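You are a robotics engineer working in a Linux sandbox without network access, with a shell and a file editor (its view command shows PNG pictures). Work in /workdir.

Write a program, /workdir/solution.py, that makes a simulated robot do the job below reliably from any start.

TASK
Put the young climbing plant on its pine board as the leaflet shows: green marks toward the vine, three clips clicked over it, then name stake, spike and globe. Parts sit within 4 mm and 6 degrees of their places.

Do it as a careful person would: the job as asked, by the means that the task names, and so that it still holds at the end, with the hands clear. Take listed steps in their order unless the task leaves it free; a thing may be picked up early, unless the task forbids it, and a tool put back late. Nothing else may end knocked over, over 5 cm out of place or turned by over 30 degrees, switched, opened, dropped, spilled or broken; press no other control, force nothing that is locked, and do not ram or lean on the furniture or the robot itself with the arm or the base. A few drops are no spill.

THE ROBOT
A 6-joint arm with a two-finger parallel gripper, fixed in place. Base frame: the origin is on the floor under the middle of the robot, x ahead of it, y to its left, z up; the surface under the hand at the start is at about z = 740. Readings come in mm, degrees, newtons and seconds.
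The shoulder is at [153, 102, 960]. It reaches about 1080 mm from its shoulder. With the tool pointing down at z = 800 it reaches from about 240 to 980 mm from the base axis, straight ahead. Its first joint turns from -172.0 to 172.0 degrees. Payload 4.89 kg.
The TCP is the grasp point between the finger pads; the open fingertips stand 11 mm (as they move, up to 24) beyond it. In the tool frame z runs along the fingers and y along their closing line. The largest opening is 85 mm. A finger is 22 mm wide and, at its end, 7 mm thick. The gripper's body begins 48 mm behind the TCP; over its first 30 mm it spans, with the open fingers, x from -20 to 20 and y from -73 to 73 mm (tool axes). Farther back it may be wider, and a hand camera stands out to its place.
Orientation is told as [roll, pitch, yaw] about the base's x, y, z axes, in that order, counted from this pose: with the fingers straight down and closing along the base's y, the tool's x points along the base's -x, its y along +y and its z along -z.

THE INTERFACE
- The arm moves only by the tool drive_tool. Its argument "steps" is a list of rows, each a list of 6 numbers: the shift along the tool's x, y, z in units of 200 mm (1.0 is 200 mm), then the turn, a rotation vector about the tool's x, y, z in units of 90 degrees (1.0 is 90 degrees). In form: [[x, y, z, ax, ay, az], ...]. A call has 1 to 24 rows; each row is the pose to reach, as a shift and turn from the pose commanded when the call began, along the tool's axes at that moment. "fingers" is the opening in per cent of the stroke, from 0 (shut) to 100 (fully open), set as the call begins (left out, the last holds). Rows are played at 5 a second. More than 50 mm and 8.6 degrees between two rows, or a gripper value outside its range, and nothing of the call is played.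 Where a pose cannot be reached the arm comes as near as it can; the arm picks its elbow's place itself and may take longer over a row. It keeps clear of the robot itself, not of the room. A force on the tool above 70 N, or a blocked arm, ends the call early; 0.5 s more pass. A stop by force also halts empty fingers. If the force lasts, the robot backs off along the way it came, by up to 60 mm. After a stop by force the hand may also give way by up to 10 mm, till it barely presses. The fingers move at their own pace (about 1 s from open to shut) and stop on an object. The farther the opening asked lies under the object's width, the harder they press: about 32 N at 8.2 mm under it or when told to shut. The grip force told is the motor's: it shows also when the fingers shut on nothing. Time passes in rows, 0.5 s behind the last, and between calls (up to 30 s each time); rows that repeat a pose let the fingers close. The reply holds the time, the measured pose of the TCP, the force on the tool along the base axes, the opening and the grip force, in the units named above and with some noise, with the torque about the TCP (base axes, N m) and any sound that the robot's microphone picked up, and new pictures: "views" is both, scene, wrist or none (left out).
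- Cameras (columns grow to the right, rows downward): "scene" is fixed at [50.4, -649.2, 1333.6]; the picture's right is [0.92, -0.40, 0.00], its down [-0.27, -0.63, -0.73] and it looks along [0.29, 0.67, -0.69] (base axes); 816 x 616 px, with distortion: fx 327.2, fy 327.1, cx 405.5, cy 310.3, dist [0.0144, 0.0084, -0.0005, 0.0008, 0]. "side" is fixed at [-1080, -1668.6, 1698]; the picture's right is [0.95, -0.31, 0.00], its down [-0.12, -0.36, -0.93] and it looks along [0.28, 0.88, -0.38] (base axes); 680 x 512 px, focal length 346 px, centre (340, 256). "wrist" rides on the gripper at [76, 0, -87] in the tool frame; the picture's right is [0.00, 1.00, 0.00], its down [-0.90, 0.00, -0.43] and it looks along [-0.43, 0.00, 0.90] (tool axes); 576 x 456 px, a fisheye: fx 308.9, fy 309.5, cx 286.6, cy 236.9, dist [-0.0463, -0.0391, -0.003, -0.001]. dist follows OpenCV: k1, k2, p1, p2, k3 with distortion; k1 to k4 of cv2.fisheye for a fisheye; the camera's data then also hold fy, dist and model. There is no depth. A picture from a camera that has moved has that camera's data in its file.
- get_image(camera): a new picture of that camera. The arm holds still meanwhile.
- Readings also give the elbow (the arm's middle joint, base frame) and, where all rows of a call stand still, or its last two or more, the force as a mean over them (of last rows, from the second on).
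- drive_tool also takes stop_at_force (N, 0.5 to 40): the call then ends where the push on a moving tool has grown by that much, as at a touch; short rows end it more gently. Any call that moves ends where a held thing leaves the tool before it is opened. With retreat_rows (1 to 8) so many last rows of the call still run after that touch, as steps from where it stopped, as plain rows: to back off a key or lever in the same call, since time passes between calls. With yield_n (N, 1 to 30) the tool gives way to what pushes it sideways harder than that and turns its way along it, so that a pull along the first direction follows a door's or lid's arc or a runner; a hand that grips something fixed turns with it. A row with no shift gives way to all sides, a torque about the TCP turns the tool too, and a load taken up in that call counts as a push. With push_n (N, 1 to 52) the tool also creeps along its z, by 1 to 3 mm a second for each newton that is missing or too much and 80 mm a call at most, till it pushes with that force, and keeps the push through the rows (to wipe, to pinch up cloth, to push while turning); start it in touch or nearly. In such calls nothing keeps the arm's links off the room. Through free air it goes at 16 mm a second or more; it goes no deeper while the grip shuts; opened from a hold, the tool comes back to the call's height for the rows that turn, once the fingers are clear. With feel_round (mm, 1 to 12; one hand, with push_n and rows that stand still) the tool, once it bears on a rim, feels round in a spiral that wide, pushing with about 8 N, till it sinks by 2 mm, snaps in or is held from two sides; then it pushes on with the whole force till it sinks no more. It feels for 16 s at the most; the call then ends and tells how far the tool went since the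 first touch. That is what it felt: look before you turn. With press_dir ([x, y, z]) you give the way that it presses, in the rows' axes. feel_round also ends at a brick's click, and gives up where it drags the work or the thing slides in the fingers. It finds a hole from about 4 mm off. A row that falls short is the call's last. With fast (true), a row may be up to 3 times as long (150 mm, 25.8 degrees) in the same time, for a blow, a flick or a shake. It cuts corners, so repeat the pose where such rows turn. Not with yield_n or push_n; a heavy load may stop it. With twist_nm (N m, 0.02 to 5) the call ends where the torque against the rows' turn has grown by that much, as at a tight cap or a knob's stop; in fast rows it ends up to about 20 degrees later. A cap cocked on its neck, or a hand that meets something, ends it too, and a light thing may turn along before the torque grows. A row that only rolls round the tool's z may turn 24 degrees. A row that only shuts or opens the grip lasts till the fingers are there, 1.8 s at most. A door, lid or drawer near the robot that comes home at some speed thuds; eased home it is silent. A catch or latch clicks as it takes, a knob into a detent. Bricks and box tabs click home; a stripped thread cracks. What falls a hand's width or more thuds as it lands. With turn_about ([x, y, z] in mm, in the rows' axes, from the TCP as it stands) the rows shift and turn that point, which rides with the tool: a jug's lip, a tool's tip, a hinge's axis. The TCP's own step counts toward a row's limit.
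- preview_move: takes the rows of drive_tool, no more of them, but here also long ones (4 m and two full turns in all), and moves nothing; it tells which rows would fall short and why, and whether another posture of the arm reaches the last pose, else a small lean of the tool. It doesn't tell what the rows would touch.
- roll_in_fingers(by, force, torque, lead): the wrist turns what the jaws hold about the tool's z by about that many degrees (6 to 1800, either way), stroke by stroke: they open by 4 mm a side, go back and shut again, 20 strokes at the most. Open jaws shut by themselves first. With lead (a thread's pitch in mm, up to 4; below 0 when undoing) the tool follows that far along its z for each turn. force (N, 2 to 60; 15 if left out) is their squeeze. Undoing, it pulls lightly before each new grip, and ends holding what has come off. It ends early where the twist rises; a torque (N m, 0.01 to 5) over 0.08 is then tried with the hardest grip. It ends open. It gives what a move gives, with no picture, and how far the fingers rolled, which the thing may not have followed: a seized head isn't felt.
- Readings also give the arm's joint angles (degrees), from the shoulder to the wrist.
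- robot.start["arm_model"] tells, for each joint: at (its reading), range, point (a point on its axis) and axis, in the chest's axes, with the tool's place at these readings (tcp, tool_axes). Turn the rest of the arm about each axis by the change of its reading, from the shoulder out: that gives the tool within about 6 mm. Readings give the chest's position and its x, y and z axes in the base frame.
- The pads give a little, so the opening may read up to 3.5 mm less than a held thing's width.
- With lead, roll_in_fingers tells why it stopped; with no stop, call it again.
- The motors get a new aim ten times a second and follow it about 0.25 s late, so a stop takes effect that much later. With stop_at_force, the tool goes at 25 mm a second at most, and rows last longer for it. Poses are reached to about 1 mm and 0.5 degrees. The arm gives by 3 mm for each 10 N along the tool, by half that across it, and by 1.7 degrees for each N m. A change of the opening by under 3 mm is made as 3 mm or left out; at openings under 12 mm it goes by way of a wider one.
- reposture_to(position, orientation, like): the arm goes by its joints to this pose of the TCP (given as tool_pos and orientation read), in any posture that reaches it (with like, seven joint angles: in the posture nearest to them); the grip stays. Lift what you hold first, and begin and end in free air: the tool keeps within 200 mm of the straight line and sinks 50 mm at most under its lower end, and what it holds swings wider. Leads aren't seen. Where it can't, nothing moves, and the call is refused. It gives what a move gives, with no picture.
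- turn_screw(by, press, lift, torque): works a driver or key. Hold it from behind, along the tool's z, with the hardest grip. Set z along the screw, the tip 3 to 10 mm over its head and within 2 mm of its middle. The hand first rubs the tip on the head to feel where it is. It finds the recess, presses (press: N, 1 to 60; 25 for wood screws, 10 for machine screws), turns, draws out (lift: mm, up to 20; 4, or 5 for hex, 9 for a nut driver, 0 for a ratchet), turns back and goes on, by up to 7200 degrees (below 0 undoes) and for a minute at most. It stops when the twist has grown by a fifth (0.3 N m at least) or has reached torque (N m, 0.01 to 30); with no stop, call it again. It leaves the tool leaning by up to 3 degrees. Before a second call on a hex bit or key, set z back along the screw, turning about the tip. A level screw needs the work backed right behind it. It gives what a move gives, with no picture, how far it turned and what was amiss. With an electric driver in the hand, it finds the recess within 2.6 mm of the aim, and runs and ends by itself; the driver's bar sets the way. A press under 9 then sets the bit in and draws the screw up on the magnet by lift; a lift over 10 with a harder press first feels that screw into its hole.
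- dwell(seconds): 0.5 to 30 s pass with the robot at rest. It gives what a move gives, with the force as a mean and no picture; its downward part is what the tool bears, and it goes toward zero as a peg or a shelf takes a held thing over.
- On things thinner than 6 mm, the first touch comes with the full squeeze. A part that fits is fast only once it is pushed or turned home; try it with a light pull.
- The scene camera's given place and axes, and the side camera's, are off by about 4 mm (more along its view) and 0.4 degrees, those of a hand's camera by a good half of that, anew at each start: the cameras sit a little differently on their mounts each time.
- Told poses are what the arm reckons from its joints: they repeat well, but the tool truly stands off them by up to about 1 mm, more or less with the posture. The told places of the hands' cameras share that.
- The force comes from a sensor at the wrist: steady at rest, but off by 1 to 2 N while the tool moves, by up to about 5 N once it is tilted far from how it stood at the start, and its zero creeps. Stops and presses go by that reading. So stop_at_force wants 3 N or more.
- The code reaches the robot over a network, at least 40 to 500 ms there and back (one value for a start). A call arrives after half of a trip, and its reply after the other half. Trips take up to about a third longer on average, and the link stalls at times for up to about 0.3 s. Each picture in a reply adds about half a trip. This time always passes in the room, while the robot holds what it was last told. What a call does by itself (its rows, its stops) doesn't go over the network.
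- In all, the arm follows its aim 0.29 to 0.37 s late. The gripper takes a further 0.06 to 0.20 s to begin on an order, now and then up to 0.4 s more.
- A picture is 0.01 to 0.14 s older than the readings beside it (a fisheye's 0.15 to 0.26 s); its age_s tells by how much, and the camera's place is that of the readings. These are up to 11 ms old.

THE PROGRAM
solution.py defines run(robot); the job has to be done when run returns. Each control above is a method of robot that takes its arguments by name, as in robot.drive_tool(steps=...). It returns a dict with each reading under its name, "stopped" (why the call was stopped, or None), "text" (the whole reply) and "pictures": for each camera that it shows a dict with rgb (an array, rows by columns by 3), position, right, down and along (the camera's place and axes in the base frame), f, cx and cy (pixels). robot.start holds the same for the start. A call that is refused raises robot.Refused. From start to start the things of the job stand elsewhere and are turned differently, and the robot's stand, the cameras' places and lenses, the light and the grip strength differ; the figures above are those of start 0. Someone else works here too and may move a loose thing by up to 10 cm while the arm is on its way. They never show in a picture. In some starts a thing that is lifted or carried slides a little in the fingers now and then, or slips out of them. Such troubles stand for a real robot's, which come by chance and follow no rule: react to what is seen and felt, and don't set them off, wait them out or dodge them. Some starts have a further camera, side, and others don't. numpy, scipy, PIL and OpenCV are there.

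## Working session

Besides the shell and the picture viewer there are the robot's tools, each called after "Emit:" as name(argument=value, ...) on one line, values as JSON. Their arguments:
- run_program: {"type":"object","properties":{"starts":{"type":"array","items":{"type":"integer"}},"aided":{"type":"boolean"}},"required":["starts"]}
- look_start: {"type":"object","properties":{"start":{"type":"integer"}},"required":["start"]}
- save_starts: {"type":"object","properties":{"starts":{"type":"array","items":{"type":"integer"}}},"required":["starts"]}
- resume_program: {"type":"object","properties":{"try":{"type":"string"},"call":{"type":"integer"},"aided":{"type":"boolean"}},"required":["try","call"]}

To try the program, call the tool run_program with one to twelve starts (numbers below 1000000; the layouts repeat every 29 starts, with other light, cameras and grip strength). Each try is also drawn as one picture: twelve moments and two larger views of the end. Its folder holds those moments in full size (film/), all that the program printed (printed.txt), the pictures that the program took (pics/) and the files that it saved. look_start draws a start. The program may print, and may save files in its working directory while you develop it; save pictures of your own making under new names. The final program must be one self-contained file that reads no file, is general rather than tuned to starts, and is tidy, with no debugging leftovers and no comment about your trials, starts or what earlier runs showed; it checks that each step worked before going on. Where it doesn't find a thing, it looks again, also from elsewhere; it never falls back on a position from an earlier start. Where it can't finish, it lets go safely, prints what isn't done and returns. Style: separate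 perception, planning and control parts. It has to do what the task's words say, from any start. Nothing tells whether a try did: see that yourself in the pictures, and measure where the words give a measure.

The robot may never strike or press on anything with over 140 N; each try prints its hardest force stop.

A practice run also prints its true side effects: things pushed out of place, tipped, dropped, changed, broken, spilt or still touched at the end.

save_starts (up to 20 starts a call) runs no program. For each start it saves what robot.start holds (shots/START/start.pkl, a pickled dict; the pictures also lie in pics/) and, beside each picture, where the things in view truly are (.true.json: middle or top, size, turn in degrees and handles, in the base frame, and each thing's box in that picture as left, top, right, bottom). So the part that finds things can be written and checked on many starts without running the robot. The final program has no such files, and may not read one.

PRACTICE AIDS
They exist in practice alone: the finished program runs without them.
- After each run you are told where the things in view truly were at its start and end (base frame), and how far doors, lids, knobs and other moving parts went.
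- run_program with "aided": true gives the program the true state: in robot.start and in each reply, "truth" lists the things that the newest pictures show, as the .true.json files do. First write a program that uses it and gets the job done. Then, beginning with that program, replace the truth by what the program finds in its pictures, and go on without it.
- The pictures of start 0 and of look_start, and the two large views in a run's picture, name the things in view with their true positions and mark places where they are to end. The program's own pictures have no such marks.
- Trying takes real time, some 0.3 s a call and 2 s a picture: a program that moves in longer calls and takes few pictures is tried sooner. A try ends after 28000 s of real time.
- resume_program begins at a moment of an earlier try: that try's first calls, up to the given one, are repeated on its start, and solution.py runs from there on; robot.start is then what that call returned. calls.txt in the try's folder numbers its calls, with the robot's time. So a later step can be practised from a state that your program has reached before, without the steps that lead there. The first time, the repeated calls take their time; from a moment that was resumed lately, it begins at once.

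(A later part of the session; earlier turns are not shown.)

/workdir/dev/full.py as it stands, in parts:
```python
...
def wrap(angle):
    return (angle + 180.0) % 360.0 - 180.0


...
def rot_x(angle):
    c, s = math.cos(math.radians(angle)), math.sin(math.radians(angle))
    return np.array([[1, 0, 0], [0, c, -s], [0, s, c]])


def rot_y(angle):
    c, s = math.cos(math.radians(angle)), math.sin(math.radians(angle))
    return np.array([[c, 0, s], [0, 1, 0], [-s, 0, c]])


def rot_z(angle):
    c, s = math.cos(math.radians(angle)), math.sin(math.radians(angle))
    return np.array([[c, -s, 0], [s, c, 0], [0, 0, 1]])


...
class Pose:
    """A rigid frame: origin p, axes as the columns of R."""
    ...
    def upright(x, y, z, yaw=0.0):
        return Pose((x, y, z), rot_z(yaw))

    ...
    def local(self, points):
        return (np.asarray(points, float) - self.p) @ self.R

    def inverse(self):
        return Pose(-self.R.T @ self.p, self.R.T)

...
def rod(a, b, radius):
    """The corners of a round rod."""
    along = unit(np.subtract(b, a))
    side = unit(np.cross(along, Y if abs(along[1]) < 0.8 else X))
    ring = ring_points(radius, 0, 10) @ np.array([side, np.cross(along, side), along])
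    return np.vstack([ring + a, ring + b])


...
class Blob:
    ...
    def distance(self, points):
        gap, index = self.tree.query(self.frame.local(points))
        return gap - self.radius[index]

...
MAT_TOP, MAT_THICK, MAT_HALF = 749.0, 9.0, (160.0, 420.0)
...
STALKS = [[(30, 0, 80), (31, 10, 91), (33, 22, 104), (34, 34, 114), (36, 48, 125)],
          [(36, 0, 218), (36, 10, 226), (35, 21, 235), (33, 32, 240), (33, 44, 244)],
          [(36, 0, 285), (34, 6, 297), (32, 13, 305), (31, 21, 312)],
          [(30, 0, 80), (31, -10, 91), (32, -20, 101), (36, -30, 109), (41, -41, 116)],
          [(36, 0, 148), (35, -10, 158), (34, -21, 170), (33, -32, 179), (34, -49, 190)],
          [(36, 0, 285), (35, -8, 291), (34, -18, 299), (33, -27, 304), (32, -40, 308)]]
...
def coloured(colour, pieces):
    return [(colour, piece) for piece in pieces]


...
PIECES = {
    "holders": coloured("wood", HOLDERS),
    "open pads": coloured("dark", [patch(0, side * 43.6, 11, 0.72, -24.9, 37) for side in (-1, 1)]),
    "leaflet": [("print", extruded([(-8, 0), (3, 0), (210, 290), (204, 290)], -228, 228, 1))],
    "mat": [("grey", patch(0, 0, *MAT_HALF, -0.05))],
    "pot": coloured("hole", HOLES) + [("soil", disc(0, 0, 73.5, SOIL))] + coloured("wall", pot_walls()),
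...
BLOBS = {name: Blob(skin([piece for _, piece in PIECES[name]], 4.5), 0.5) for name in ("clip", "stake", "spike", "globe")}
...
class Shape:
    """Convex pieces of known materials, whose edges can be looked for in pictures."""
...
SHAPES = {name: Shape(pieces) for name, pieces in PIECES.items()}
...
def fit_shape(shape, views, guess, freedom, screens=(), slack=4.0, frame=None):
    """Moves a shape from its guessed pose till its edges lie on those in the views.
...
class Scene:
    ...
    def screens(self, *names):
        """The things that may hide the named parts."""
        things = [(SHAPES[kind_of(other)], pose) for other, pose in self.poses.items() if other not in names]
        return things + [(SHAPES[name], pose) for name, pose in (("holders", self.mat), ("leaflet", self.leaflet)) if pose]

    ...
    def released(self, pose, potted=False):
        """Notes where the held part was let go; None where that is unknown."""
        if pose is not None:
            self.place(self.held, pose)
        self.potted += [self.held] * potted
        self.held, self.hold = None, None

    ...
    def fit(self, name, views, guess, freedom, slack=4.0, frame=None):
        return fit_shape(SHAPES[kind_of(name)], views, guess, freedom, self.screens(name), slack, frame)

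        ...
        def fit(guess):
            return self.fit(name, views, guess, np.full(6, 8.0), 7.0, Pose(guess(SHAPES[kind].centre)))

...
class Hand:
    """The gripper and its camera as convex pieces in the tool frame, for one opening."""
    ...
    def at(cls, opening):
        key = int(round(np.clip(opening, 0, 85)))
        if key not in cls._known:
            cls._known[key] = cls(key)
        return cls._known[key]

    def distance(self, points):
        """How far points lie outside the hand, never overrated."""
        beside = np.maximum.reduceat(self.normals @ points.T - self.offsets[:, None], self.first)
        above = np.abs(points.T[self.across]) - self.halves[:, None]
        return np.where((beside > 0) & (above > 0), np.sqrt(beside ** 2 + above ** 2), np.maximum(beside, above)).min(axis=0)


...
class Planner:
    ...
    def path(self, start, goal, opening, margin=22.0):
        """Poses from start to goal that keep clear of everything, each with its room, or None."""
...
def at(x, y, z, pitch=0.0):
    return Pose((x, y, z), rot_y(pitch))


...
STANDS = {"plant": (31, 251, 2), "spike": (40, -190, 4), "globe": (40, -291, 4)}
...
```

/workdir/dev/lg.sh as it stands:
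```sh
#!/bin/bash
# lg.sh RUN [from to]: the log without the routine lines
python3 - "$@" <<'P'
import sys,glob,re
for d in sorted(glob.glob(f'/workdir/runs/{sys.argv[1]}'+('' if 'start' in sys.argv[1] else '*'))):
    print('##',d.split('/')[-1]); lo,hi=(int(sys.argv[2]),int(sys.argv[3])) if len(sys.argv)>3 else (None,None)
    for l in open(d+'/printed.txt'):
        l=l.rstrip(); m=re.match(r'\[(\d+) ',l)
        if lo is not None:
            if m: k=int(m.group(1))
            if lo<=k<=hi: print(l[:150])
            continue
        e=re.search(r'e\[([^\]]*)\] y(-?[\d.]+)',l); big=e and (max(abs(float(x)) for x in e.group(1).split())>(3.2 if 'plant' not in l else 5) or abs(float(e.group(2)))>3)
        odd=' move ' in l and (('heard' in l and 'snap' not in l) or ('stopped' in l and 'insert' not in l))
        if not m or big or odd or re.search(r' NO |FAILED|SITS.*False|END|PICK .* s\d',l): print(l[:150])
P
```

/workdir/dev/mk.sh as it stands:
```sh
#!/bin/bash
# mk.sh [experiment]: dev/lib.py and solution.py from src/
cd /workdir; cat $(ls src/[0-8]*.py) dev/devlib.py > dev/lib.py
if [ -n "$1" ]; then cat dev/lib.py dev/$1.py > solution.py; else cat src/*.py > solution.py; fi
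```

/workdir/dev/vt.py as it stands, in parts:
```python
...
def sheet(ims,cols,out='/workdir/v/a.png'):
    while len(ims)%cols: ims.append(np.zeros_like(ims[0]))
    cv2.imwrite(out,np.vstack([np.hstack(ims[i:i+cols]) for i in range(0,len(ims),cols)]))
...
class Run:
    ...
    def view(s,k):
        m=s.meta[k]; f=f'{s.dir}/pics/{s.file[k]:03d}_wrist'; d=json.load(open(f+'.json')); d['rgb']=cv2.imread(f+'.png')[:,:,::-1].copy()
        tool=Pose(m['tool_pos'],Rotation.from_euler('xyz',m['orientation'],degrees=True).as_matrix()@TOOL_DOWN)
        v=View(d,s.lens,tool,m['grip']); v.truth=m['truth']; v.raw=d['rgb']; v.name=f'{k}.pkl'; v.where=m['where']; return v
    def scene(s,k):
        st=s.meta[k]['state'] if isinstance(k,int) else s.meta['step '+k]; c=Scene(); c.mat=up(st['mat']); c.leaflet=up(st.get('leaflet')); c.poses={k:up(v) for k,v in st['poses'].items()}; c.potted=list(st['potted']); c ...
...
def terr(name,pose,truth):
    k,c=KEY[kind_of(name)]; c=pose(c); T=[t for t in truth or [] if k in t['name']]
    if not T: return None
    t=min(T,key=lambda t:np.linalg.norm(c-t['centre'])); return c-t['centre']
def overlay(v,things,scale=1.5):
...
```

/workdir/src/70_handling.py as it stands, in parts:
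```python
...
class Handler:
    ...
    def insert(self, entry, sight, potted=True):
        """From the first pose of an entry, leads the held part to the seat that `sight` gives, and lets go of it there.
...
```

```bash
cd /workdir && dev/mk.sh && cat > v/t30.py <<'P'
import sys; sys.path.insert(0,'/workdir/dev')
from vt import *
ims=[]
for r in ('064','065','066','068','069'):
    R=Run(r); k=R.keys[0]; v=R.view(k); sc=R.scene(k)
    last=v.tool@sc.hold; sc.released(None)
    ring=sc.mat(STANDS['plant'])
    t=time.time(); res=[]
    for back,bank,yaw,fw in itertools.product((18,),(0,-12,12),(0,-25,25),(20,45)):
        g=Pose.upright(*last.p[:2],MAT_TOP+14,last.yaw)@Pose((fw,0,0),rot_y(-back)@rot_x(bank)@rot_z(yaw))
        s=sc.fit('plant',[v],g,np.array([15,15,10,12,12,15.]),14.0,Pose(g((10,0,60))))
        res.append((s.share,s.count,s.pose,(bank,yaw,fw)))
    res.sort(key=lambda x:-x[0]); s=res[0]
    print(r,f'{time.time()-t:.1f}s',[(round(x[0],2),x[1],x[3]) for x in res[:5]],'err',terr('plant',s[2],v.truth),'tilt',s[2].tilt,'base-ring',sc.mat.local(s[2].p)-(31,251,0))
    P=v.tool.inverse()@s[2]
    print('  vine in tool',P([(22,0,66.5),(36,0,104),(36,0,148),(36,0,218),(36,0,285)]).round(0).tolist())
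    h=Hand.at(v.grip if hasattr(v,'grip') else R.meta[k]['grip']); d=h.distance(P(BLOBS['plant'].points))-BLOBS['plant'].radius; i=np.argmin(d); print('  nearest',d[i].round(1),BLOBS['plant'].points[i],P(BLOBS['plant'].points[i]))
    ims.append(overlay(v,[(SHAPES['plant'],s[2])],1.0))
sheet(ims,3)
P
python3 v/t30.py
```

```text
064 1.3s [(0.86, 96, (0, 25, 20)), (0.86, 93, (0, 25, 45)), (0.84, 93, (0, -25, 20)), (0.84, 93, (12, 0, 20)), (0.84, 93, (12, -25, 45))] err [-7.07 -0.11 -4.4 ] tilt 33.5386665506796 base-ring [71.52 -4.22  9.95]
  vine in tool [[22.0, -21.0, 77.0], [6.0, -32.0, 42.0], [-3.0, -32.0, -1.0], [-17.0, -33.0, -70.0], [-30.0, -33.0, -135.0]]
  nearest -10.7 [ 33.  38. 242.] [-48.27  -5.92 -88.19]
065 1.2s [(0.75, 83, (12, 25, 45)), (0.75, 82, (12, 25, 20)), (0.74, 82, (-12, 0, 20)), (0.74, 61, (0, 0, 45)), (0.73, 82, (-12, 0, 45))] err [-2.81 -1.77 -2.54] tilt 26.49689286101124 base-ring [41.2   8.67 24.98]
  vine in tool [[19.0, -4.0, 54.0], [-7.0, -11.0, 24.0], [-22.0, -19.0, -16.0], [-46.0, -30.0, -81.0], [-69.0, -42.0, -143.0]]
  nearest -10.0 [ 21.79  43.1  235.73] [ -44.21   10.   -108.23]
066 1.3s [(0.79, 120, (12, 25, 20)), (0.78, 120, (-12, -25, 20)), (0.78, 120, (0, 25, 45)), (0.78, 120, (12, 25, 45)), (0.78, 120, (-12, -25, 45))] err [-9.18 -2.52 -1.51] tilt 20.181643651434023 base-ring [20.48 -0.1  20.09]
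  vine in tool [[39.0, 2.0, 55.0], [10.0, 2.0, 27.0], [-9.0, 1.0, -12.0], [-38.0, -1.0, -76.0], [-67.0, -2.0, -136.0]]
  nearest -14.7 [ 36.18   0.   234.77] [-45.49  -0.98 -90.94]
068 1.5s [(0.78, 116, (0, -25, 45)), (0.78, 116, (-12, -25, 20)), (0.78, 116, (12, 25, 45)), (0.78, 116, (12, -25, 20)), (0.77, 116, (0, 25, 45))] err [-4.67 -7.28 -3.49] tilt 21.19104917532176 base-ring [27.68  1.76 19.07]
  vine in tool [[37.0, -1.0, 56.0], [9.0, -2.0, 27.0], [-9.0, -3.0, -13.0], [-38.0, -5.0, -77.0], [-65.0, -6.0, -138.0]]
  nearest -15.7 [ 36.18   0.   234.77] [-44.49  -5.28 -91.93]
069 1.6s [(0.78, 116, (12, -25, 20)), (0.77, 112, (0, 25, 20)), (0.76, 116, (-12, -25, 20)), (0.76, 120, (0, -25, 20)), (0.76, 120, (0, 0, 20))] err [-3.79 -5.83 -2.2 ] tilt 20.285198987970006 base-ring [22.26 -3.15 19.53]
  vine in tool [[37.0, -1.0, 57.0], [9.0, -3.0, 29.0], [-10.0, -5.0, -11.0], [-40.0, -8.0, -74.0], [-68.0, -10.0, -135.0]]
  nearest -13.3 [ 36.18   0.   234.77] [-46.9   -8.26 -89.51]
```

View /workdir/v/a.png

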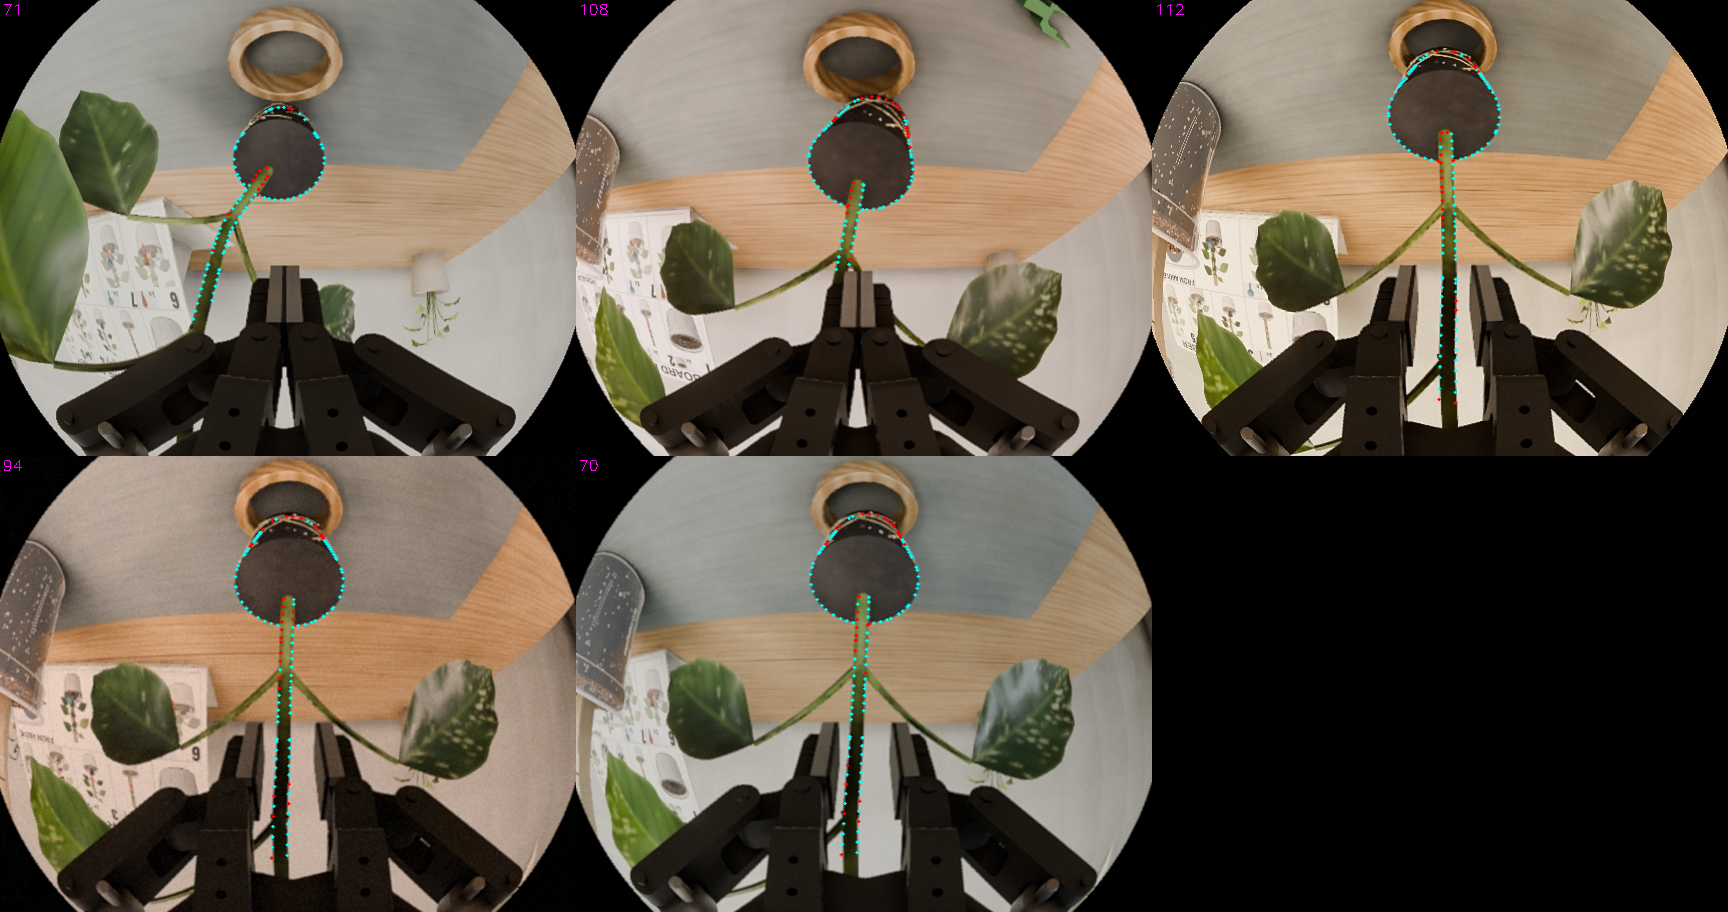

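```bash
cd /workdir && dev/lg.sh 058_start21 88 200 | grep -v "follow<" | head -120
```

```text
## 058_start21
[88 212s]  move travel<seat F [2.9 1.9 1.4] w 46.0 g 0.0 p [833.9, -67.7, 1083.5]  heard: thud
board: forced
[89 213s]  move grip<get_clear_of_dropped<recover F [2.8 1.7 1.5] w 50.0 g 0.0 p [833.9, -67.6, 1083.4]
[91 216s] track pot ok 0.93/182 e[-0.2  0.7  0.8] y0.8 t0/0 sits<seat
[91 216s] track board ok 0.86/149 e[ 0.4 -0.2 -0.3] y0.6 t89/90 sits<seat
[91 216s] SITS board True [0.7 1.2]
[91 216s] ===== plant cpu 35
[93 221s] track plant ok 0.84/126 e[-0.7 -0.2 -0.2] y-0.4 t0/0 look_closely<locate
[93 221s] PICK plant 0 tilt 0 room 34
[94 224s]  move grip<travel<pick F [1.5 0.6 1.1] w 24.0 g 0.0 p [635.3, 7.2, 931.3]
[96 226s] track plant ok 0.78/102 e[-0.9 -1.1  0.4] y-0.7 t0/0 pick<pick
[100 233s]  move line<pick<pick F [1.7 2.  0.6] w 24.0 g 0.1 p [646.2, 87.7, 829.1]
[101 236s]  move grip<pick<pick F [2.  2.3 0.7] w 6.0 g 30.1 p [646.2, 87.7, 829.2]
[102 238s] FORCED DROP plant [646.5  87.3 904.3]
plant: forced
[104 253s]  move line<withdraw<get_clear_of_dropped F [0.6 0.5 0.4] w 22.0 g 0.0 p [444.9, -108.8, 845.6]
[105 254s]  move line<withdraw<get_clear_of_dropped F [0.4 0.6 0.1] w 22.0 g 0.0 p [445.0, -108.8, 845.6]
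[108 262s] SCENE [([791.0, 278.0, 772.0], 89)]
[110 266s] SCENE [([791.0, 278.0, 772.0], 89)]
[110 266s] HANGS False
[124 289s] find plant NO 0.32/71  refind<search
[124 289s] FALLEN plant ok 0.89/149 0.91 e[ 0.4  1.6 -1.9] y-75.0 t89/89 up[-1.0, -0.08, 0.02] refind<search
[126 311s] track plant ok 0.87/137 e[ 0.6  0.6 -2.5] y-78.5 t89/89 look_closely<locate
[132 320s] track plant ok 0.75/178 e[ 0.6  0.4 -1.5] y-70.9 t89/89 locate<take
[132 320s] PICK plant s1 tilt 0 room 60
[133 324s]  move grip<travel<pick F [ 0.1  0.1 -0.3] w 24.5 g 0.0 p [640.6, 306.7, 938.9]
[135 328s] track plant ok 0.67/140 e[ 0.6  0.2 -1.4] y-69.3 t89/89 pick<pick
[139 336s]  move line<pick<pick F [-0.8 -0.5  0.2] w 24.5 g 0.0 p [729.7, 204.6, 772.5]
[140 338s]  move grip<pick<pick F [-1.2 -0.4  0.1] w 6.0 g 30.0 p [729.6, 204.7, 772.5]
[142 340s] weigh plant 0.72/81 e[ 1.  -0.5  1.4] y-56.8 t88/89 d [ 0.4  0.3  0.1  0.5 -1.   0.3] pick<pick
[146 355s] weigh plant 0.51/53 e[-2.9  1.6  1. ] y-2.1 t18/20 d [-15.9   8.8   8.5  13.9  11.7  11.4] insert<set_aside
[147 357s]  move line<settle<insert F [ 2.6  3.2 -3. ] w 6.0 g 30.2 p [640.0, 87.2, 868.8] stopped in row 4: the arm was blocked (forearm on something
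plant: the arm was held up
[149 367s]  move travel<look_at<look_closely F [2.6 2.1 0.7] w 6.5 g 29.7 p [807.2, -260.9, 887.4]
[151 368s] weigh plant 0.79/52 e[ 1.7  6.5 -5.1] y3.0 t32/29 d [-19.8   9.9   8.5  15.5  16.7  10.9] look_at<look_closely
[151 368s] track pot NO 0.68/19 e[ 4.8 12.7  0.8] y-4.2 t0/0 look_closely<locate
[151 368s] find pot NO 0/0  locate<recover
[153 372s] weigh plant 0.8/52 e[ 3.2  6.4 -5.9] y5.1 t35/31 d [-19.8   9.9   8.5  15.5  16.7  10.9] look_at<look_round
[154 377s]  move travel<look_at<look_round F [-0.1 -0.3 -0.6] w 6.5 g 29.7 p [716.6, -71.3, 1215.6]
[155 377s] weigh plant 0.78/52 e[-1.8 -0.6 -9.3] y-83.9 t91/88 d [-19.8   9.9   8.5  15.5  16.7  10.9] look_at<look_round
[158 386s] weigh plant 0.66/52 e[ 2.8 -8.  -4.6] y-1.3 t23/20 d [-19.8   9.9   8.5  15.5  16.7  10.9] look_at<look_round
[158 386s] track pot NO 0/0 e[ 4.8 12.7  0.8] y-4.2 t0/0 locate<recover
[158 386s] find pot NO 0.59/8  refind<locate
[159 398s]  move travel<look_at<survey F [-0.1  0.3 -0.8] w 6.5 g 29.5 p [563.6, 80.1, 1140.0]
[160 398s] weigh plant 0.79/52 e[-0.5 -1.1 -8.7] y81.7 t88/85 d [-19.8   9.9   8.5  15.5  16.7  10.9] look_at<survey
[162 402s] weigh plant 0.78/52 e[ -0.1  -0.9 -12.4] y87.3 t90/85 d [-19.9   9.7   8.8  15.6  17.9  11.2] look_at<survey
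[164 406s] weigh plant 0.76/52 e[  0.9   1.3 -12.9] y49.2 t78/73 d [-19.9   9.7   8.8  15.6  17.9  11.2] look_at<survey
[166 408s] weigh plant 0.75/52 e[  4.    1.5 -11.7] y29.6 t66/61 d [-19.9   9.7   8.8  15.6  17.9  11.2] look_at<survey
[166 408s] find pot ok 0.7/217 e[-2.6  0.4  0.5] y2.7 t0/0 refind<search
[168 422s] weigh plant 0.82/52 e[ 5.6  5.5 -6.2] y2.9 t32/29 d [-19.9   9.9   8.6  15.4  17.1  10.9] look_at<look_closely
[168 422s] track pot NO 0/0 e[-2.6  0.4  0.5] y2.7 t0/0 look_closely<locate
[168 422s] find pot NO 0/0  locate<recover
[170 425s] weigh plant 0.78/53 e[ 4.1  6.8 -5.9] y5.0 t35/31 d [-19.8   9.8   8.5  15.2  17.   10.8] look_at<look_round
[171 445s]  move travel<look_at<look_round F [ 0.1 -0.3 -0.3] w 6.5 g 29.9 p [709.8, -81.7, 1214.9]
[172 445s] weigh plant 0.8/52 e[ -1.8   0.5 -10.5] y-82.6 t92/87 d [-19.7   9.4   8.6  15.1  17.3  11.1] look_at<look_round
[173 452s]  move travel<look_at<look_round F [-1.6  0.3 -3.8] w 6.0 g 29.7 p [772.2, 56.0, 873.4]
[174 452s] weigh plant 0.74/56 e[ 3.2 -9.8 -4.5] y-1.3 t23/20 d [-19.7   9.4   8.6  15.1  17.3  11.1] look_at<look_round
[174 452s] track pot NO 0.83/18 e[-2.6  0.4  0.5] y2.7 t0/0 locate<recover
[174 452s] find pot NO 0/0  refind<locate
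[175 460s]  move travel<look_at<survey F [ 0.2  0.  -0.7] w 6.5 g 29.8 p [563.6, 80.7, 1140.0]
[176 460s] weigh plant 0.78/52 e[ -0.9  -0.5 -11.3] y84.2 t89/84 d [-19.7   9.4   8.6  15.1  17.3  11.1] look_at<survey
[178 463s] weigh plant 0.78/52 e[ -1.4  -0.7 -10.9] y84.6 t89/85 d [-19.7   9.4   8.6  15.1  17.3  11.1] look_at<survey
[180 466s] weigh plant 0.75/52 e[ -0.5  -0.5 -10.5] y84.5 t89/85 d [-19.7   9.4   8.6  15.1  17.3  11.1] look_at<survey
[182 469s] weigh plant 0.8/52 e[  2.9   1.  -10.8] y29.2 t66/61 d [-19.7   9.4   8.6  15.1  17.3  11.1] look_at<survey
[182 469s] find pot ok 0.65/215 e[-2.5  0.4  0.6] y2.0 t0/0 refind<search
[184 483s] weigh plant 0.8/52 e[ 0.1  7.7 -5.2] y3.2 t32/29 d [-19.8   9.7   8.5  15.2  17.   10.9] look_at<look_closely
[184 483s] track pot NO 0.45/20 e[-2.5  0.4  0.6] y2.0 t0/0 look_closely<locate
[184 483s] find pot NO 0/0  locate<recover
[186 486s] weigh plant 0.8/52 e[ 3.7  5.9 -6.5] y5.1 t35/31 d [-19.8   9.7   8.5  15.2  17.   10.9] look_at<look_round
[187 496s]  move travel<look_at<look_round F [-0.8  0.   0.2] w 6.5 g 30.0 p [762.7, -143.0, 1128.3]
[188 496s] weigh plant 0.78/52 e[-1.3 -0.5 -9.5] y-83.1 t92/88 d [-19.8   9.7   8.5  15.2  17.   10.9] look_at<look_round
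[189 506s]  move travel<look_at<look_round F [ 0.9  1.6 -5. ] w 6.5 g 30.0 p [714.4, -123.6, 1554.0]
[192 513s] weigh plant 0.7/53 e[ 2.3 -8.5 -3.8] y-1.2 t23/19 d [-19.8   9.7   8.5  15.2  17.   10.9] look_at<look_round
[192 513s] track pot NO 0.74/19 e[-2.5  0.4  0.6] y2.0 t0/0 locate<recover
[192 513s] find pot NO 0/0  refind<locate
[193 525s]  move travel<look_at<survey F [ 0.2 -0.1 -0.4] w 6.5 g 29.5 p [563.9, 79.7, 1140.2]
[195 526s] weigh plant 0.73/52 e[ -0.7  -0.4 -13.1] y87.4 t90/85 d [-19.8   9.2   8.5  14.9  17.9  11.1] look_at<survey
[197 530s] weigh plant 0.78/52 e[ -1.9  -4.2 -13.4] y-32.9 t105/99 d [-20.    9.1   8.6  15.   18.5  11.2] look_at<survey
[199 534s] weigh plant 0.82/58 e[ -0.5  -0.2 -14.2] y88.5 t90/85 d [-20.    9.1   8.6  15.   18.5  11.2] look_at<survey
```

```bash
cd /workdir && dev/lg.sh 058_start24 66 200 | grep -v "follow<" | head -70; dev/lg.sh 058_start23 90 200 | grep -v "follow<" | head -50
```

```text
## 058_start24
[66 163s]  move travel<seat F [ 0.5 -2.3  0.1] w 46.2 g 0.1 p [701.1, -20.7, 1087.5]  heard: thud
board: forced
[67 164s]  move grip<get_clear_of_dropped<recover F [ 0.8 -2.3  0.3] w 50.3 g 0.1 p [701.1, -20.7, 1087.5]
[69 166s] track pot ok 0.86/203 e[-1.5  1.   0.3] y0.0 t0/0 sits<seat
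[69 166s] track board ok 0.89/179 e[-0.7 -0.1 -0.3] y-0.1 t90/90 sits<seat
[69 166s] SITS board True [0.4 0.3]
[69 166s] ===== plant cpu 42
[71 170s] track plant ok 0.8/127 e[-0.5  1.7 -0.2] y-1.3 t0/0 look_closely<locate
[71 170s] PICK plant 0 tilt 0 room 29
[72 173s]  move grip<travel<pick F [-0.1 -1.4  0.2] w 24.1 g 0.1 p [492.0, 52.9, 932.1]
[74 176s] track plant ok 0.79/101 e[-0.8 -0.1  0.8] y-1.3 t0/0 pick<pick
[78 182s]  move line<pick<pick F [-1.5 -3.1  0.7] w 24.1 g 0.1 p [505.7, 129.6, 829.6]
[79 184s]  move grip<pick<pick F [-1.2 -3.2  0.7] w 6.1 g 22.8 p [505.7, 129.6, 829.6]
[80 187s] FORCED DROP plant [505.6 129.3 904.8]
plant: forced
[82 201s]  move line<withdraw<get_clear_of_dropped F [ 0.4 -0.4 -0.1] w 22.1 g 0.0 p [308.8, -72.2, 844.7]
[83 202s]  move line<withdraw<get_clear_of_dropped F [ 0.6 -0.5  0. ] w 22.1 g 0.1 p [308.9, -72.3, 844.7]
[86 211s] SCENE [([445.0, 60.0, 901.0], 36)]
[88 214s] SCENE [([445.0, 60.0, 901.0], 36)]
[88 214s] HANGS False
[102 236s] find plant NO 0.33/159  refind<search
[102 236s] FALLEN plant ok 0.9/145 0.75 e[-3.3  2.2  0.9] y-4.8 t37/36 up[0.58, 0.14, 0.8] refind<search
[105 272s] track plant ok 0.83/129 e[0.1 0.7 0.8] y-6.1 t36/36 look_closely<locate
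[111 284s] track plant ok 0.86/159 e[-2.4  0.4 -0.5] y-7.9 t37/36 locate<take
[111 284s] find plant NO 0.29/149  refind<locate
[111 284s] FALLEN plant NO 0.87/159  refind<locate
[111 284s] PICK plant s9 tilt 0 room 60
[112 299s]  move grip<travel<pick F [-0.5 -1.5  0.2] w 24.1 g 0.1 p [402.7, 217.7, 1005.2]
[114 302s] track plant ok 0.55/155 e[-2.2 -0.  -0.7] y-8.0 t37/36 pick<pick
[118 309s]  move line<pick<pick F [-0.7 -0.3 -0.2] w 24.1 g 0.0 p [481.2, 94.0, 898.8]
[119 311s]  move grip<pick<pick F [-2.2  0.1  0.5] w 6.5 g 22.8 p [480.9, 94.3, 898.8]
[121 314s] weigh plant 0.69/111 e[-1.1 -1.8 -1.9] y-3.8 t38/37 d [ 1.6 -3.4 -1.4 -1.2 -1.   1.1] pick<pick
[123 317s] weigh plant 0.73/109 e[-3.2 -2.3  0.6] y2.1 t0/1 d [ 2.  -3.1 -1.  -0.9 -1.1  1.7] insert<set_aside
[127 322s] weigh plant 0.7/111 e[-3.  -0.9  0.9] y1.4 t1/1 d [ 3.6 -2.9 -0.8 -1.  -1.6  0.9] insert<set_aside
[131 328s]  move line<insert<set_aside F [ 1.7 -0.9  0.2] w 6.1 g 22.6 p [548.2, 124.1, 907.3]
[132 330s]  move line<insert<set_aside F [ 1.7 -1.2  1. ] w 6.1 g 22.3 p [548.4, 124.1, 886.7] stopped in row 7: the force on the tool changed by as m
[133 332s]  move grip<release<insert F [ 1.3 -1.1  0.5] w 18.0 g 0.0 p [548.4, 124.1, 886.7]
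[138 348s] track plant ok 0.76/127 e[-0.1  2.1 -0. ] y-1.3 t0/0 look_closely<locate
[138 348s] PICK plant 0 tilt 0 room 34
[139 350s]  move grip<travel<pick F [-1.  -1.5 -0.4] w 23.5 g 0.0 p [439.1, 78.8, 932.6]
[141 355s] track plant ok 0.78/101 e[-1.3  1.3  0.3] y-1.4 t0/0 pick<pick
[145 361s]  move line<pick<pick F [-2.5 -2.8  0.1] w 24.1 g 0.0 p [505.5, 123.0, 829.2]
[146 363s]  move grip<pick<pick F [-2.3 -2.8  0.2] w 6.1 g 22.9 p [505.5, 123.0, 829.2]
[148 366s] weigh plant 0.79/88 e[-1.7  0.6  0.1] y0.2 t1/0 d [ 3.6  0.4 -0.2  0.2 -0.9 -0.3] pick<pick
[151 378s] weigh plant 0.77/88 e[ 1.6 -0.7  1.2] y-0.1 t0/1 d [ 3.6  0.4 -0.2  0.2 -0.9 -0.3] insert<seat
[151 378s] track pot ok 0.96/117 e[-1.3  1.3  1. ] y0.2 t0/0 sight_seat<insert
[155 383s] weigh plant 0.73/90 e[ 1.7 -2.2  1.3] y0.3 t1/1 d [ 4.   0.2 -0.5 -0.  -1.5  0.2] insert<seat
[155 383s] track pot ok 0.95/193 e[-1.1  1.5  1. ] y0.2 t0/0 sight_seat<insert
[159 390s]  move line<insert<seat F [ 1.7 -1.3 -0.6] w 6.1 g 22.9 p [713.4, -47.5, 907.2]
[160 392s]  move line<insert<seat F [ 1.1 -1.4  0.8] w 6.1 g 22.9 p [713.1, -46.8, 892.3] stopped in row 6: the force on the tool changed by as much a
[161 394s]  move grip<release<insert F [ 0.6 -1.4  0.8] w 20.1 g 0.0 p [713.1, -46.8, 892.4]
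[163 396s] track pot ok 0.86/194 e[-0.9  1.6  1. ] y0.3 t0/0 sits<seat
[163 396s] track plant ok 0.67/91 e[2.5 2.8 1. ] y2.5 t1/0 sits<seat
[163 396s] SITS plant True [1.3 1.5]
[163 396s] ===== stake cpu 96
[165 402s] track stake ok 0.92/141 e[-0.6  1.1 -0.6] y0.3 t4/4 look_closely<locate
[167 407s] track stake ok 0.99/150 e[-0.5  1.  -0.2] y-0.0 t4/4 look_closely<locate
[167 407s] PICK stake 1 tilt 0 room 15
[168 410s]  move grip<travel<pick F [-0.4 -0.1 -0.3] w 58.8 g 0.1 p [838.3, -408.7, 873.7]
[170 413s] track stake ok 0.77/145 e[-0.4  1.  -0.2] y-0.0 t4/4 pick<pick
[174 419s]  move line<pick<pick F [-1.6 -2.9  0.5] w 58.8 g 0.1 p [842.5, -387.5, 839.6]
[175 421s]  move grip<pick<pick F [-1.2 -3.1  1. ] w 46.2 g 13.0 p [842.5, -387.6, 839.8]
[177 424s] weigh stake 0.95/214 e[1.  1.8 0.2] y0.0 t4/4 d [ 1.8 -1.  -0.6 -1.   0.   0.3] pick<pick
[178 427s] FORCED DROP stake [ 708.1 -135.   970.5]
[179 428s]  move travel<seat F [ 1.3 -1.8  0.6] w 62.6 g 0.1 p [707.2, -135.5, 970.7]  heard: thud
stake: forced
[180 430s]  move grip<get_clear_of_dropped<recover F [ 1.4 -1.8  0.3] w 53.0 g 0.1 p [707.2, -135.5, 970.7]
[194 458s] find stake ok 0.88/34 e[-1.5  2.2 -0.1] y14.4 t90/90 refind<search
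[196 464s] track stake ok 0.96/46 e[-1.2  2.3 -0. ] y-77.7 t90/90 look_closely<locate
## 058_start23
[90 201s]  move line<insert<seat F [-0.1 -0.5 -1.2] w 30.8 g 29.4 p [735.4, 29.6, 960.7] stopped in row 20: the force on the tool changed by as much a
[91 203s]  move grip<release<insert F [-0.4 -0.5 -1.8] w 50.8 g 0.1 p [735.4, 29.6, 960.7]
[93 205s] track pot ok 0.89/258 e[ 0.6  1.9 -0.1] y-0.1 t0/0 sits<seat
[93 205s] track board ok 0.81/125 e[ 0.2  1.  -1.3] y-0.3 t90/90 sits<seat
[93 205s] SITS board True [1.2 0.3]
[93 205s] ===== plant cpu 46
[95 209s] track plant ok 0.83/125 e[ 0.5  0.1 -0.1] y0.8 t0/0 look_closely<locate
[95 209s] PICK plant 0 tilt 0 room 34
[96 212s]  move grip<travel<pick F [ 0.  -0.1 -1.1] w 23.5 g 0.1 p [540.4, 99.2, 930.9]
[98 214s] track plant ok 0.84/103 e[ 0.3 -0.3 -0.5] y0.1 t0/0 pick<pick
[100 218s]  move line<pick<pick F [-0.9 -0.2 -2.2] w 23.5 g 0.1 p [550.4, 182.2, 828.5]
[101 220s]  move grip<pick<pick F [-0.8 -0.4 -2.2] w 5.9 g 29.0 p [550.4, 182.2, 828.5]
[102 223s] FORCED DROP plant [550.7 182.1 903.4]
plant: forced
[104 237s]  move line<withdraw<get_clear_of_dropped F [-0.3  0.3 -0.2] w 21.9 g 0.1 p [352.2, -16.8, 845.1]
[105 238s]  move line<withdraw<get_clear_of_dropped F [-0.4  0.4  0.1] w 21.9 g 0.1 p [352.2, -16.7, 845.0]
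[108 246s] SCENE [([405.0, 102.0, 762.0], 107)]
[110 249s] SCENE [([405.0, 102.0, 762.0], 107)]
[110 249s] HANGS False
[125 272s] find plant NO 0.19/89  refind<search
[125 272s] FALLEN plant ok 0.8/144 0.77 e[-1.6 -2.6 -5.9] y29.9 t106/107 up[0.94, 0.17, -0.28] refind<search
[127 295s] track plant ok 0.77/180 e[ 0.6  2.2 -6.1] y27.3 t108/107 look_closely<locate
[133 304s] track plant ok 0.63/180 e[ 0.1 -1.  -3.2] y25.4 t107/107 locate<take
[133 304s] find plant NO 0.57/30  refind<locate
[133 304s] FALLEN plant NO 0.64/180  refind<locate
[133 304s] PICK plant s12 tilt 0 room 21
[134 323s]  move grip<travel<pick F [-0.1  1.   0.6] w 24.3 g 0.0 p [390.2, 251.5, 969.5]
[137 331s] track plant NO 0.64/189 e[ 0.1 -1.  -3.2] y25.4 t107/107 pick<pick
[137 331s] PICK FAILED
[141 346s] track plant ok 0.75/178 e[ 0.7  2.  -7.5] y26.3 t108/107 look_closely<locate
[147 354s] track plant ok 0.6/180 e[ 0.1 -0.9 -3.2] y26.2 t107/107 locate<take
[147 354s] find plant NO 0.48/30  refind<locate
[147 354s] FALLEN plant NO 0.61/180  refind<locate
[147 354s] PICK plant s12 tilt 0 room 22
[148 370s]  move grip<travel<pick F [-0.3  0.7  0.8] w 24.0 g 0.0 p [390.9, 252.8, 972.4]
[151 378s] track plant NO 0.65/186 e[ 0.1 -0.9 -3.2] y26.2 t107/107 pick<pick
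[151 378s] PICK FAILED
[155 393s] track plant ok 0.76/179 e[ 0.1  2.2 -7.1] y25.9 t108/107 look_closely<locate
[161 402s] track plant ok 0.64/180 e[ 0. -1. -3.] y25.5 t107/107 locate<take
[161 402s] find plant NO 0.57/31  refind<locate
[161 402s] FALLEN plant NO 0.65/180  refind<locate
[161 402s] PICK plant s12 tilt 0 room 21
[162 423s]  move grip<travel<pick F [0.  0.7 0.4] w 23.5 g 0.0 p [391.7, 252.2, 972.3]
[165 430s] track plant NO 0.66/186 e[ 0. -1. -3.] y25.5 t107/107 pick<pick
[165 430s] PICK FAILED
[169 445s] track plant ok 0.75/179 e[ 0.3  0.  -3.5] y27.5 t107/107 look_closely<locate
[175 454s] track plant ok 0.6/181 e[ 0.3 -1.1 -3.4] y24.0 t107/107 locate<take
[175 454s] find plant NO 0.4/31  refind<locate
[175 454s] FALLEN plant NO 0.6/181  refind<locate
```

```bash
cd /workdir && cat > v/t31.py <<'P'
import sys; sys.path.insert(0,'/workdir/dev')
from vt import *
ims=[]
SH={'plain':SHAPES['plant'],'stalks':Shape(PIECES['plant']+coloured('green',[rod(a,b,1.6) for s in STALKS for a,b in zip(s,s[1:])])),
 'leaves':Shape([('green' if m=='leaf' else m,c) for m,c in PIECES['plant']]+coloured('green',[rod(a,b,1.6) for s in STALKS for a,b in zip(s,s[1:])]))}
for r in ('064','065','066','068','069'):
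  R=Run(r); k=R.keys[0]; v=R.view(k); sc=R.scene(k)
  last=v.tool@sc.hold; sc.released(None)
  T=[t for t in v.truth if 'climb' in t['name']][0]
  for nm,sh in SH.items():
    t=time.time(); res=[]
    for back,bank,yaw,fw in itertools.product((18,),(0,-12,12),(0,-25,25),(20,45)):
        g=Pose.upright(*last.p[:2],MAT_TOP+14,last.yaw)@Pose((fw,0,0),rot_y(-back)@rot_x(bank)@rot_z(yaw))
        s=fit_shape(sh,[v],g,np.array([15,15,10,12,12,15.]),sc.screens(),14.0,Pose(g((10,0,60))))
        s=fit_shape(sh,[v],s.pose,np.array([15,15,10,12,12,15.]),sc.screens(),4.0,Pose(g((10,0,60))))
        res.append((s.share,s.count,s.pose,(bank,yaw,fw)))
    res.sort(key=lambda x:-x[0]); s=res[0]
    print(r,nm,f'{time.time()-t:.1f}s',[(round(x[0],2),x[1]) for x in res[:18:4]],'err',terr('plant',s[2],v.truth),'tilt',round(s[2].tilt,1),T['tilt'],'yaw',round(wrap(s[2].yaw-90-T['yaw']),1))
    P=v.tool.inverse()@s[2]
    print('      vine in tool',P([(22,0,66.5),(36,0,104),(36,0,148),(36,0,218),(36,0,285)]).round(0).tolist())
    if nm!='plain': ims.append(overlay(v,[(sh,s[2])],0.75))
sheet(ims,4)
P
python3 v/t31.py
```

```text
064 plain 2.0s [(0.84, 93), (0.83, 93), (0.83, 93), (0.83, 93), (0.42, 76)] err [-8.56 -0.51 -5.62] tilt 34.5 30 yaw -2.3
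      vine in tool [[22.0, -21.0, 77.0], [6.0, -31.0, 42.0], [-2.0, -31.0, -2.0], [-14.0, -32.0, -71.0], [-27.0, -32.0, -136.0]]
064 stalks 2.9s [(0.75, 166), (0.74, 168), (0.73, 168), (0.36, 117), (0.28, 130)] err [-4.13  4.15 -0.46] tilt 30.3 30 yaw -4.0
      vine in tool [[22.0, -21.0, 76.0], [4.0, -32.0, 42.0], [-7.0, -32.0, -0.0], [-25.0, -32.0, -68.0], [-42.0, -32.0, -133.0]]
064 leaves 6.0s [(0.6, 232), (0.55, 240), (0.22, 211), (0.16, 175), (0.13, 244)] err [-1.4   4.68 -0.18] tilt 29.6 30 yaw -2.9
      vine in tool [[21.0, -21.0, 78.0], [3.0, -33.0, 44.0], [-9.0, -33.0, 2.0], [-27.0, -34.0, -66.0], [-45.0, -35.0, -130.0]]
065 plain 2.0s [(0.76, 62), (0.69, 60), (0.66, 63), (0.63, 57), (0.33, 138)] err [-18.4   10.29 -10.3 ] tilt 33.2 25 yaw -8.1
      vine in tool [[22.0, -4.0, 52.0], [0.0, -9.0, 18.0], [-9.0, -12.0, -25.0], [-23.0, -17.0, -93.0], [-37.0, -21.0, -159.0]]
065 stalks 3.4s [(0.72, 109), (0.69, 114), (0.67, 110), (0.62, 108), (0.17, 107)] err [-9.79  6.89 -5.1 ] tilt 28.7 25 yaw -6.2
      vine in tool [[20.0, -4.0, 53.0], [-4.0, -10.0, 21.0], [-16.0, -14.0, -21.0], [-37.0, -21.0, -87.0], [-56.0, -27.0, -151.0]]
065 leaves 5.2s [(0.52, 216), (0.52, 216), (0.51, 216), (0.35, 224), (0.17, 214)] err [ 3.29 -3.57 -0.92] tilt 24.3 25 yaw -1.1
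      vine in tool [[18.0, -5.0, 56.0], [-9.0, -13.0, 27.0], [-26.0, -20.0, -12.0], [-53.0, -33.0, -76.0], [-79.0, -45.0, -136.0]]
066 plain 2.1s [(0.8, 120), (0.75, 120), (0.73, 120), (0.42, 114), (0.0, 0)] err [-8.88 -2.38 -1.35] tilt 20.0 16 yaw 2.4
      vine in tool [[39.0, 2.0, 55.0], [10.0, 2.0, 27.0], [-9.0, 1.0, -12.0], [-39.0, -0.0, -76.0], [-67.0, -2.0, -136.0]]
066 stalks 3.8s [(0.78, 178), (0.77, 178), (0.76, 178), (0.37, 146), (0.14, 181)] err [-6.82 -2.06 -0.77] tilt 19.1 16 yaw 1.9
      vine in tool [[38.0, 2.0, 56.0], [9.0, 2.0, 28.0], [-10.0, 1.0, -11.0], [-41.0, -0.0, -74.0], [-71.0, -1.0, -134.0]]
066 leaves 7.6s [(0.54, 304), (0.51, 304), (0.51, 304), (0.49, 304), (0.18, 182)] err [-1.05 -2.21 -1.18] tilt 17.3 16 yaw 2.2
      vine in tool [[38.0, 1.0, 59.0], [8.0, 2.0, 33.0], [-13.0, 1.0, -6.0], [-46.0, 0.0, -68.0], [-77.0, -1.0, -127.0]]
068 plain 2.8s [(0.78, 116), (0.77, 116), (0.76, 116), (0.46, 119), (0.36, 112)] err [-2.26 -4.94 -1.96] tilt 19.4 17 yaw 1.2
      vine in tool [[36.0, -1.0, 56.0], [8.0, -3.0, 29.0], [-12.0, -3.0, -11.0], [-42.0, -5.0, -74.0], [-71.0, -6.0, -134.0]]
068 stalks 4.5s [(0.78, 168), (0.76, 168), (0.75, 168), (0.75, 168), (0.25, 180)] err [-2.5  -4.4  -1.99] tilt 19.3 17 yaw 0.3
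      vine in tool [[36.0, -1.0, 57.0], [8.0, -3.0, 29.0], [-12.0, -3.0, -11.0], [-42.0, -5.0, -74.0], [-71.0, -6.0, -134.0]]
068 leaves 6.0s [(0.53, 288), (0.52, 289), (0.51, 288), (0.38, 304), (0.16, 279)] err [ 2.79  1.48 -0.88] tilt 16.2 17 yaw -0.2
      vine in tool [[35.0, -1.0, 59.0], [5.0, -3.0, 33.0], [-16.0, -3.0, -5.0], [-50.0, -4.0, -66.0], [-83.0, -5.0, -125.0]]
069 plain 2.1s [(0.77, 117), (0.77, 120), (0.76, 120), (0.75, 117), (0.31, 119)] err [-5.3  -7.24 -3.18] tilt 21.4 16 yaw 0.6
      vine in tool [[38.0, -1.0, 56.0], [10.0, -3.0, 28.0], [-8.0, -5.0, -12.0], [-37.0, -8.0, -76.0], [-64.0, -10.0, -137.0]]
069 stalks 4.2s [(0.79, 169), (0.78, 169), (0.77, 169), (0.76, 169), (0.19, 105)] err [-2.73 -4.81 -1.66] tilt 19.6 16 yaw 0.6
      vine in tool [[37.0, -1.0, 57.0], [8.0, -3.0, 29.0], [-11.0, -5.0, -10.0], [-41.0, -8.0, -73.0], [-71.0, -10.0, -133.0]]
069 leaves 5.7s [(0.52, 293), (0.51, 290), (0.5, 293), (0.5, 293), (0.22, 211)] err [ 1.84  0.89 -1.38] tilt 17.1 16 yaw -0.7
      vine in tool [[36.0, -1.0, 60.0], [6.0, -3.0, 34.0], [-15.0, -5.0, -5.0], [-48.0, -7.0, -66.0], [-80.0, -10.0, -125.0]]
```

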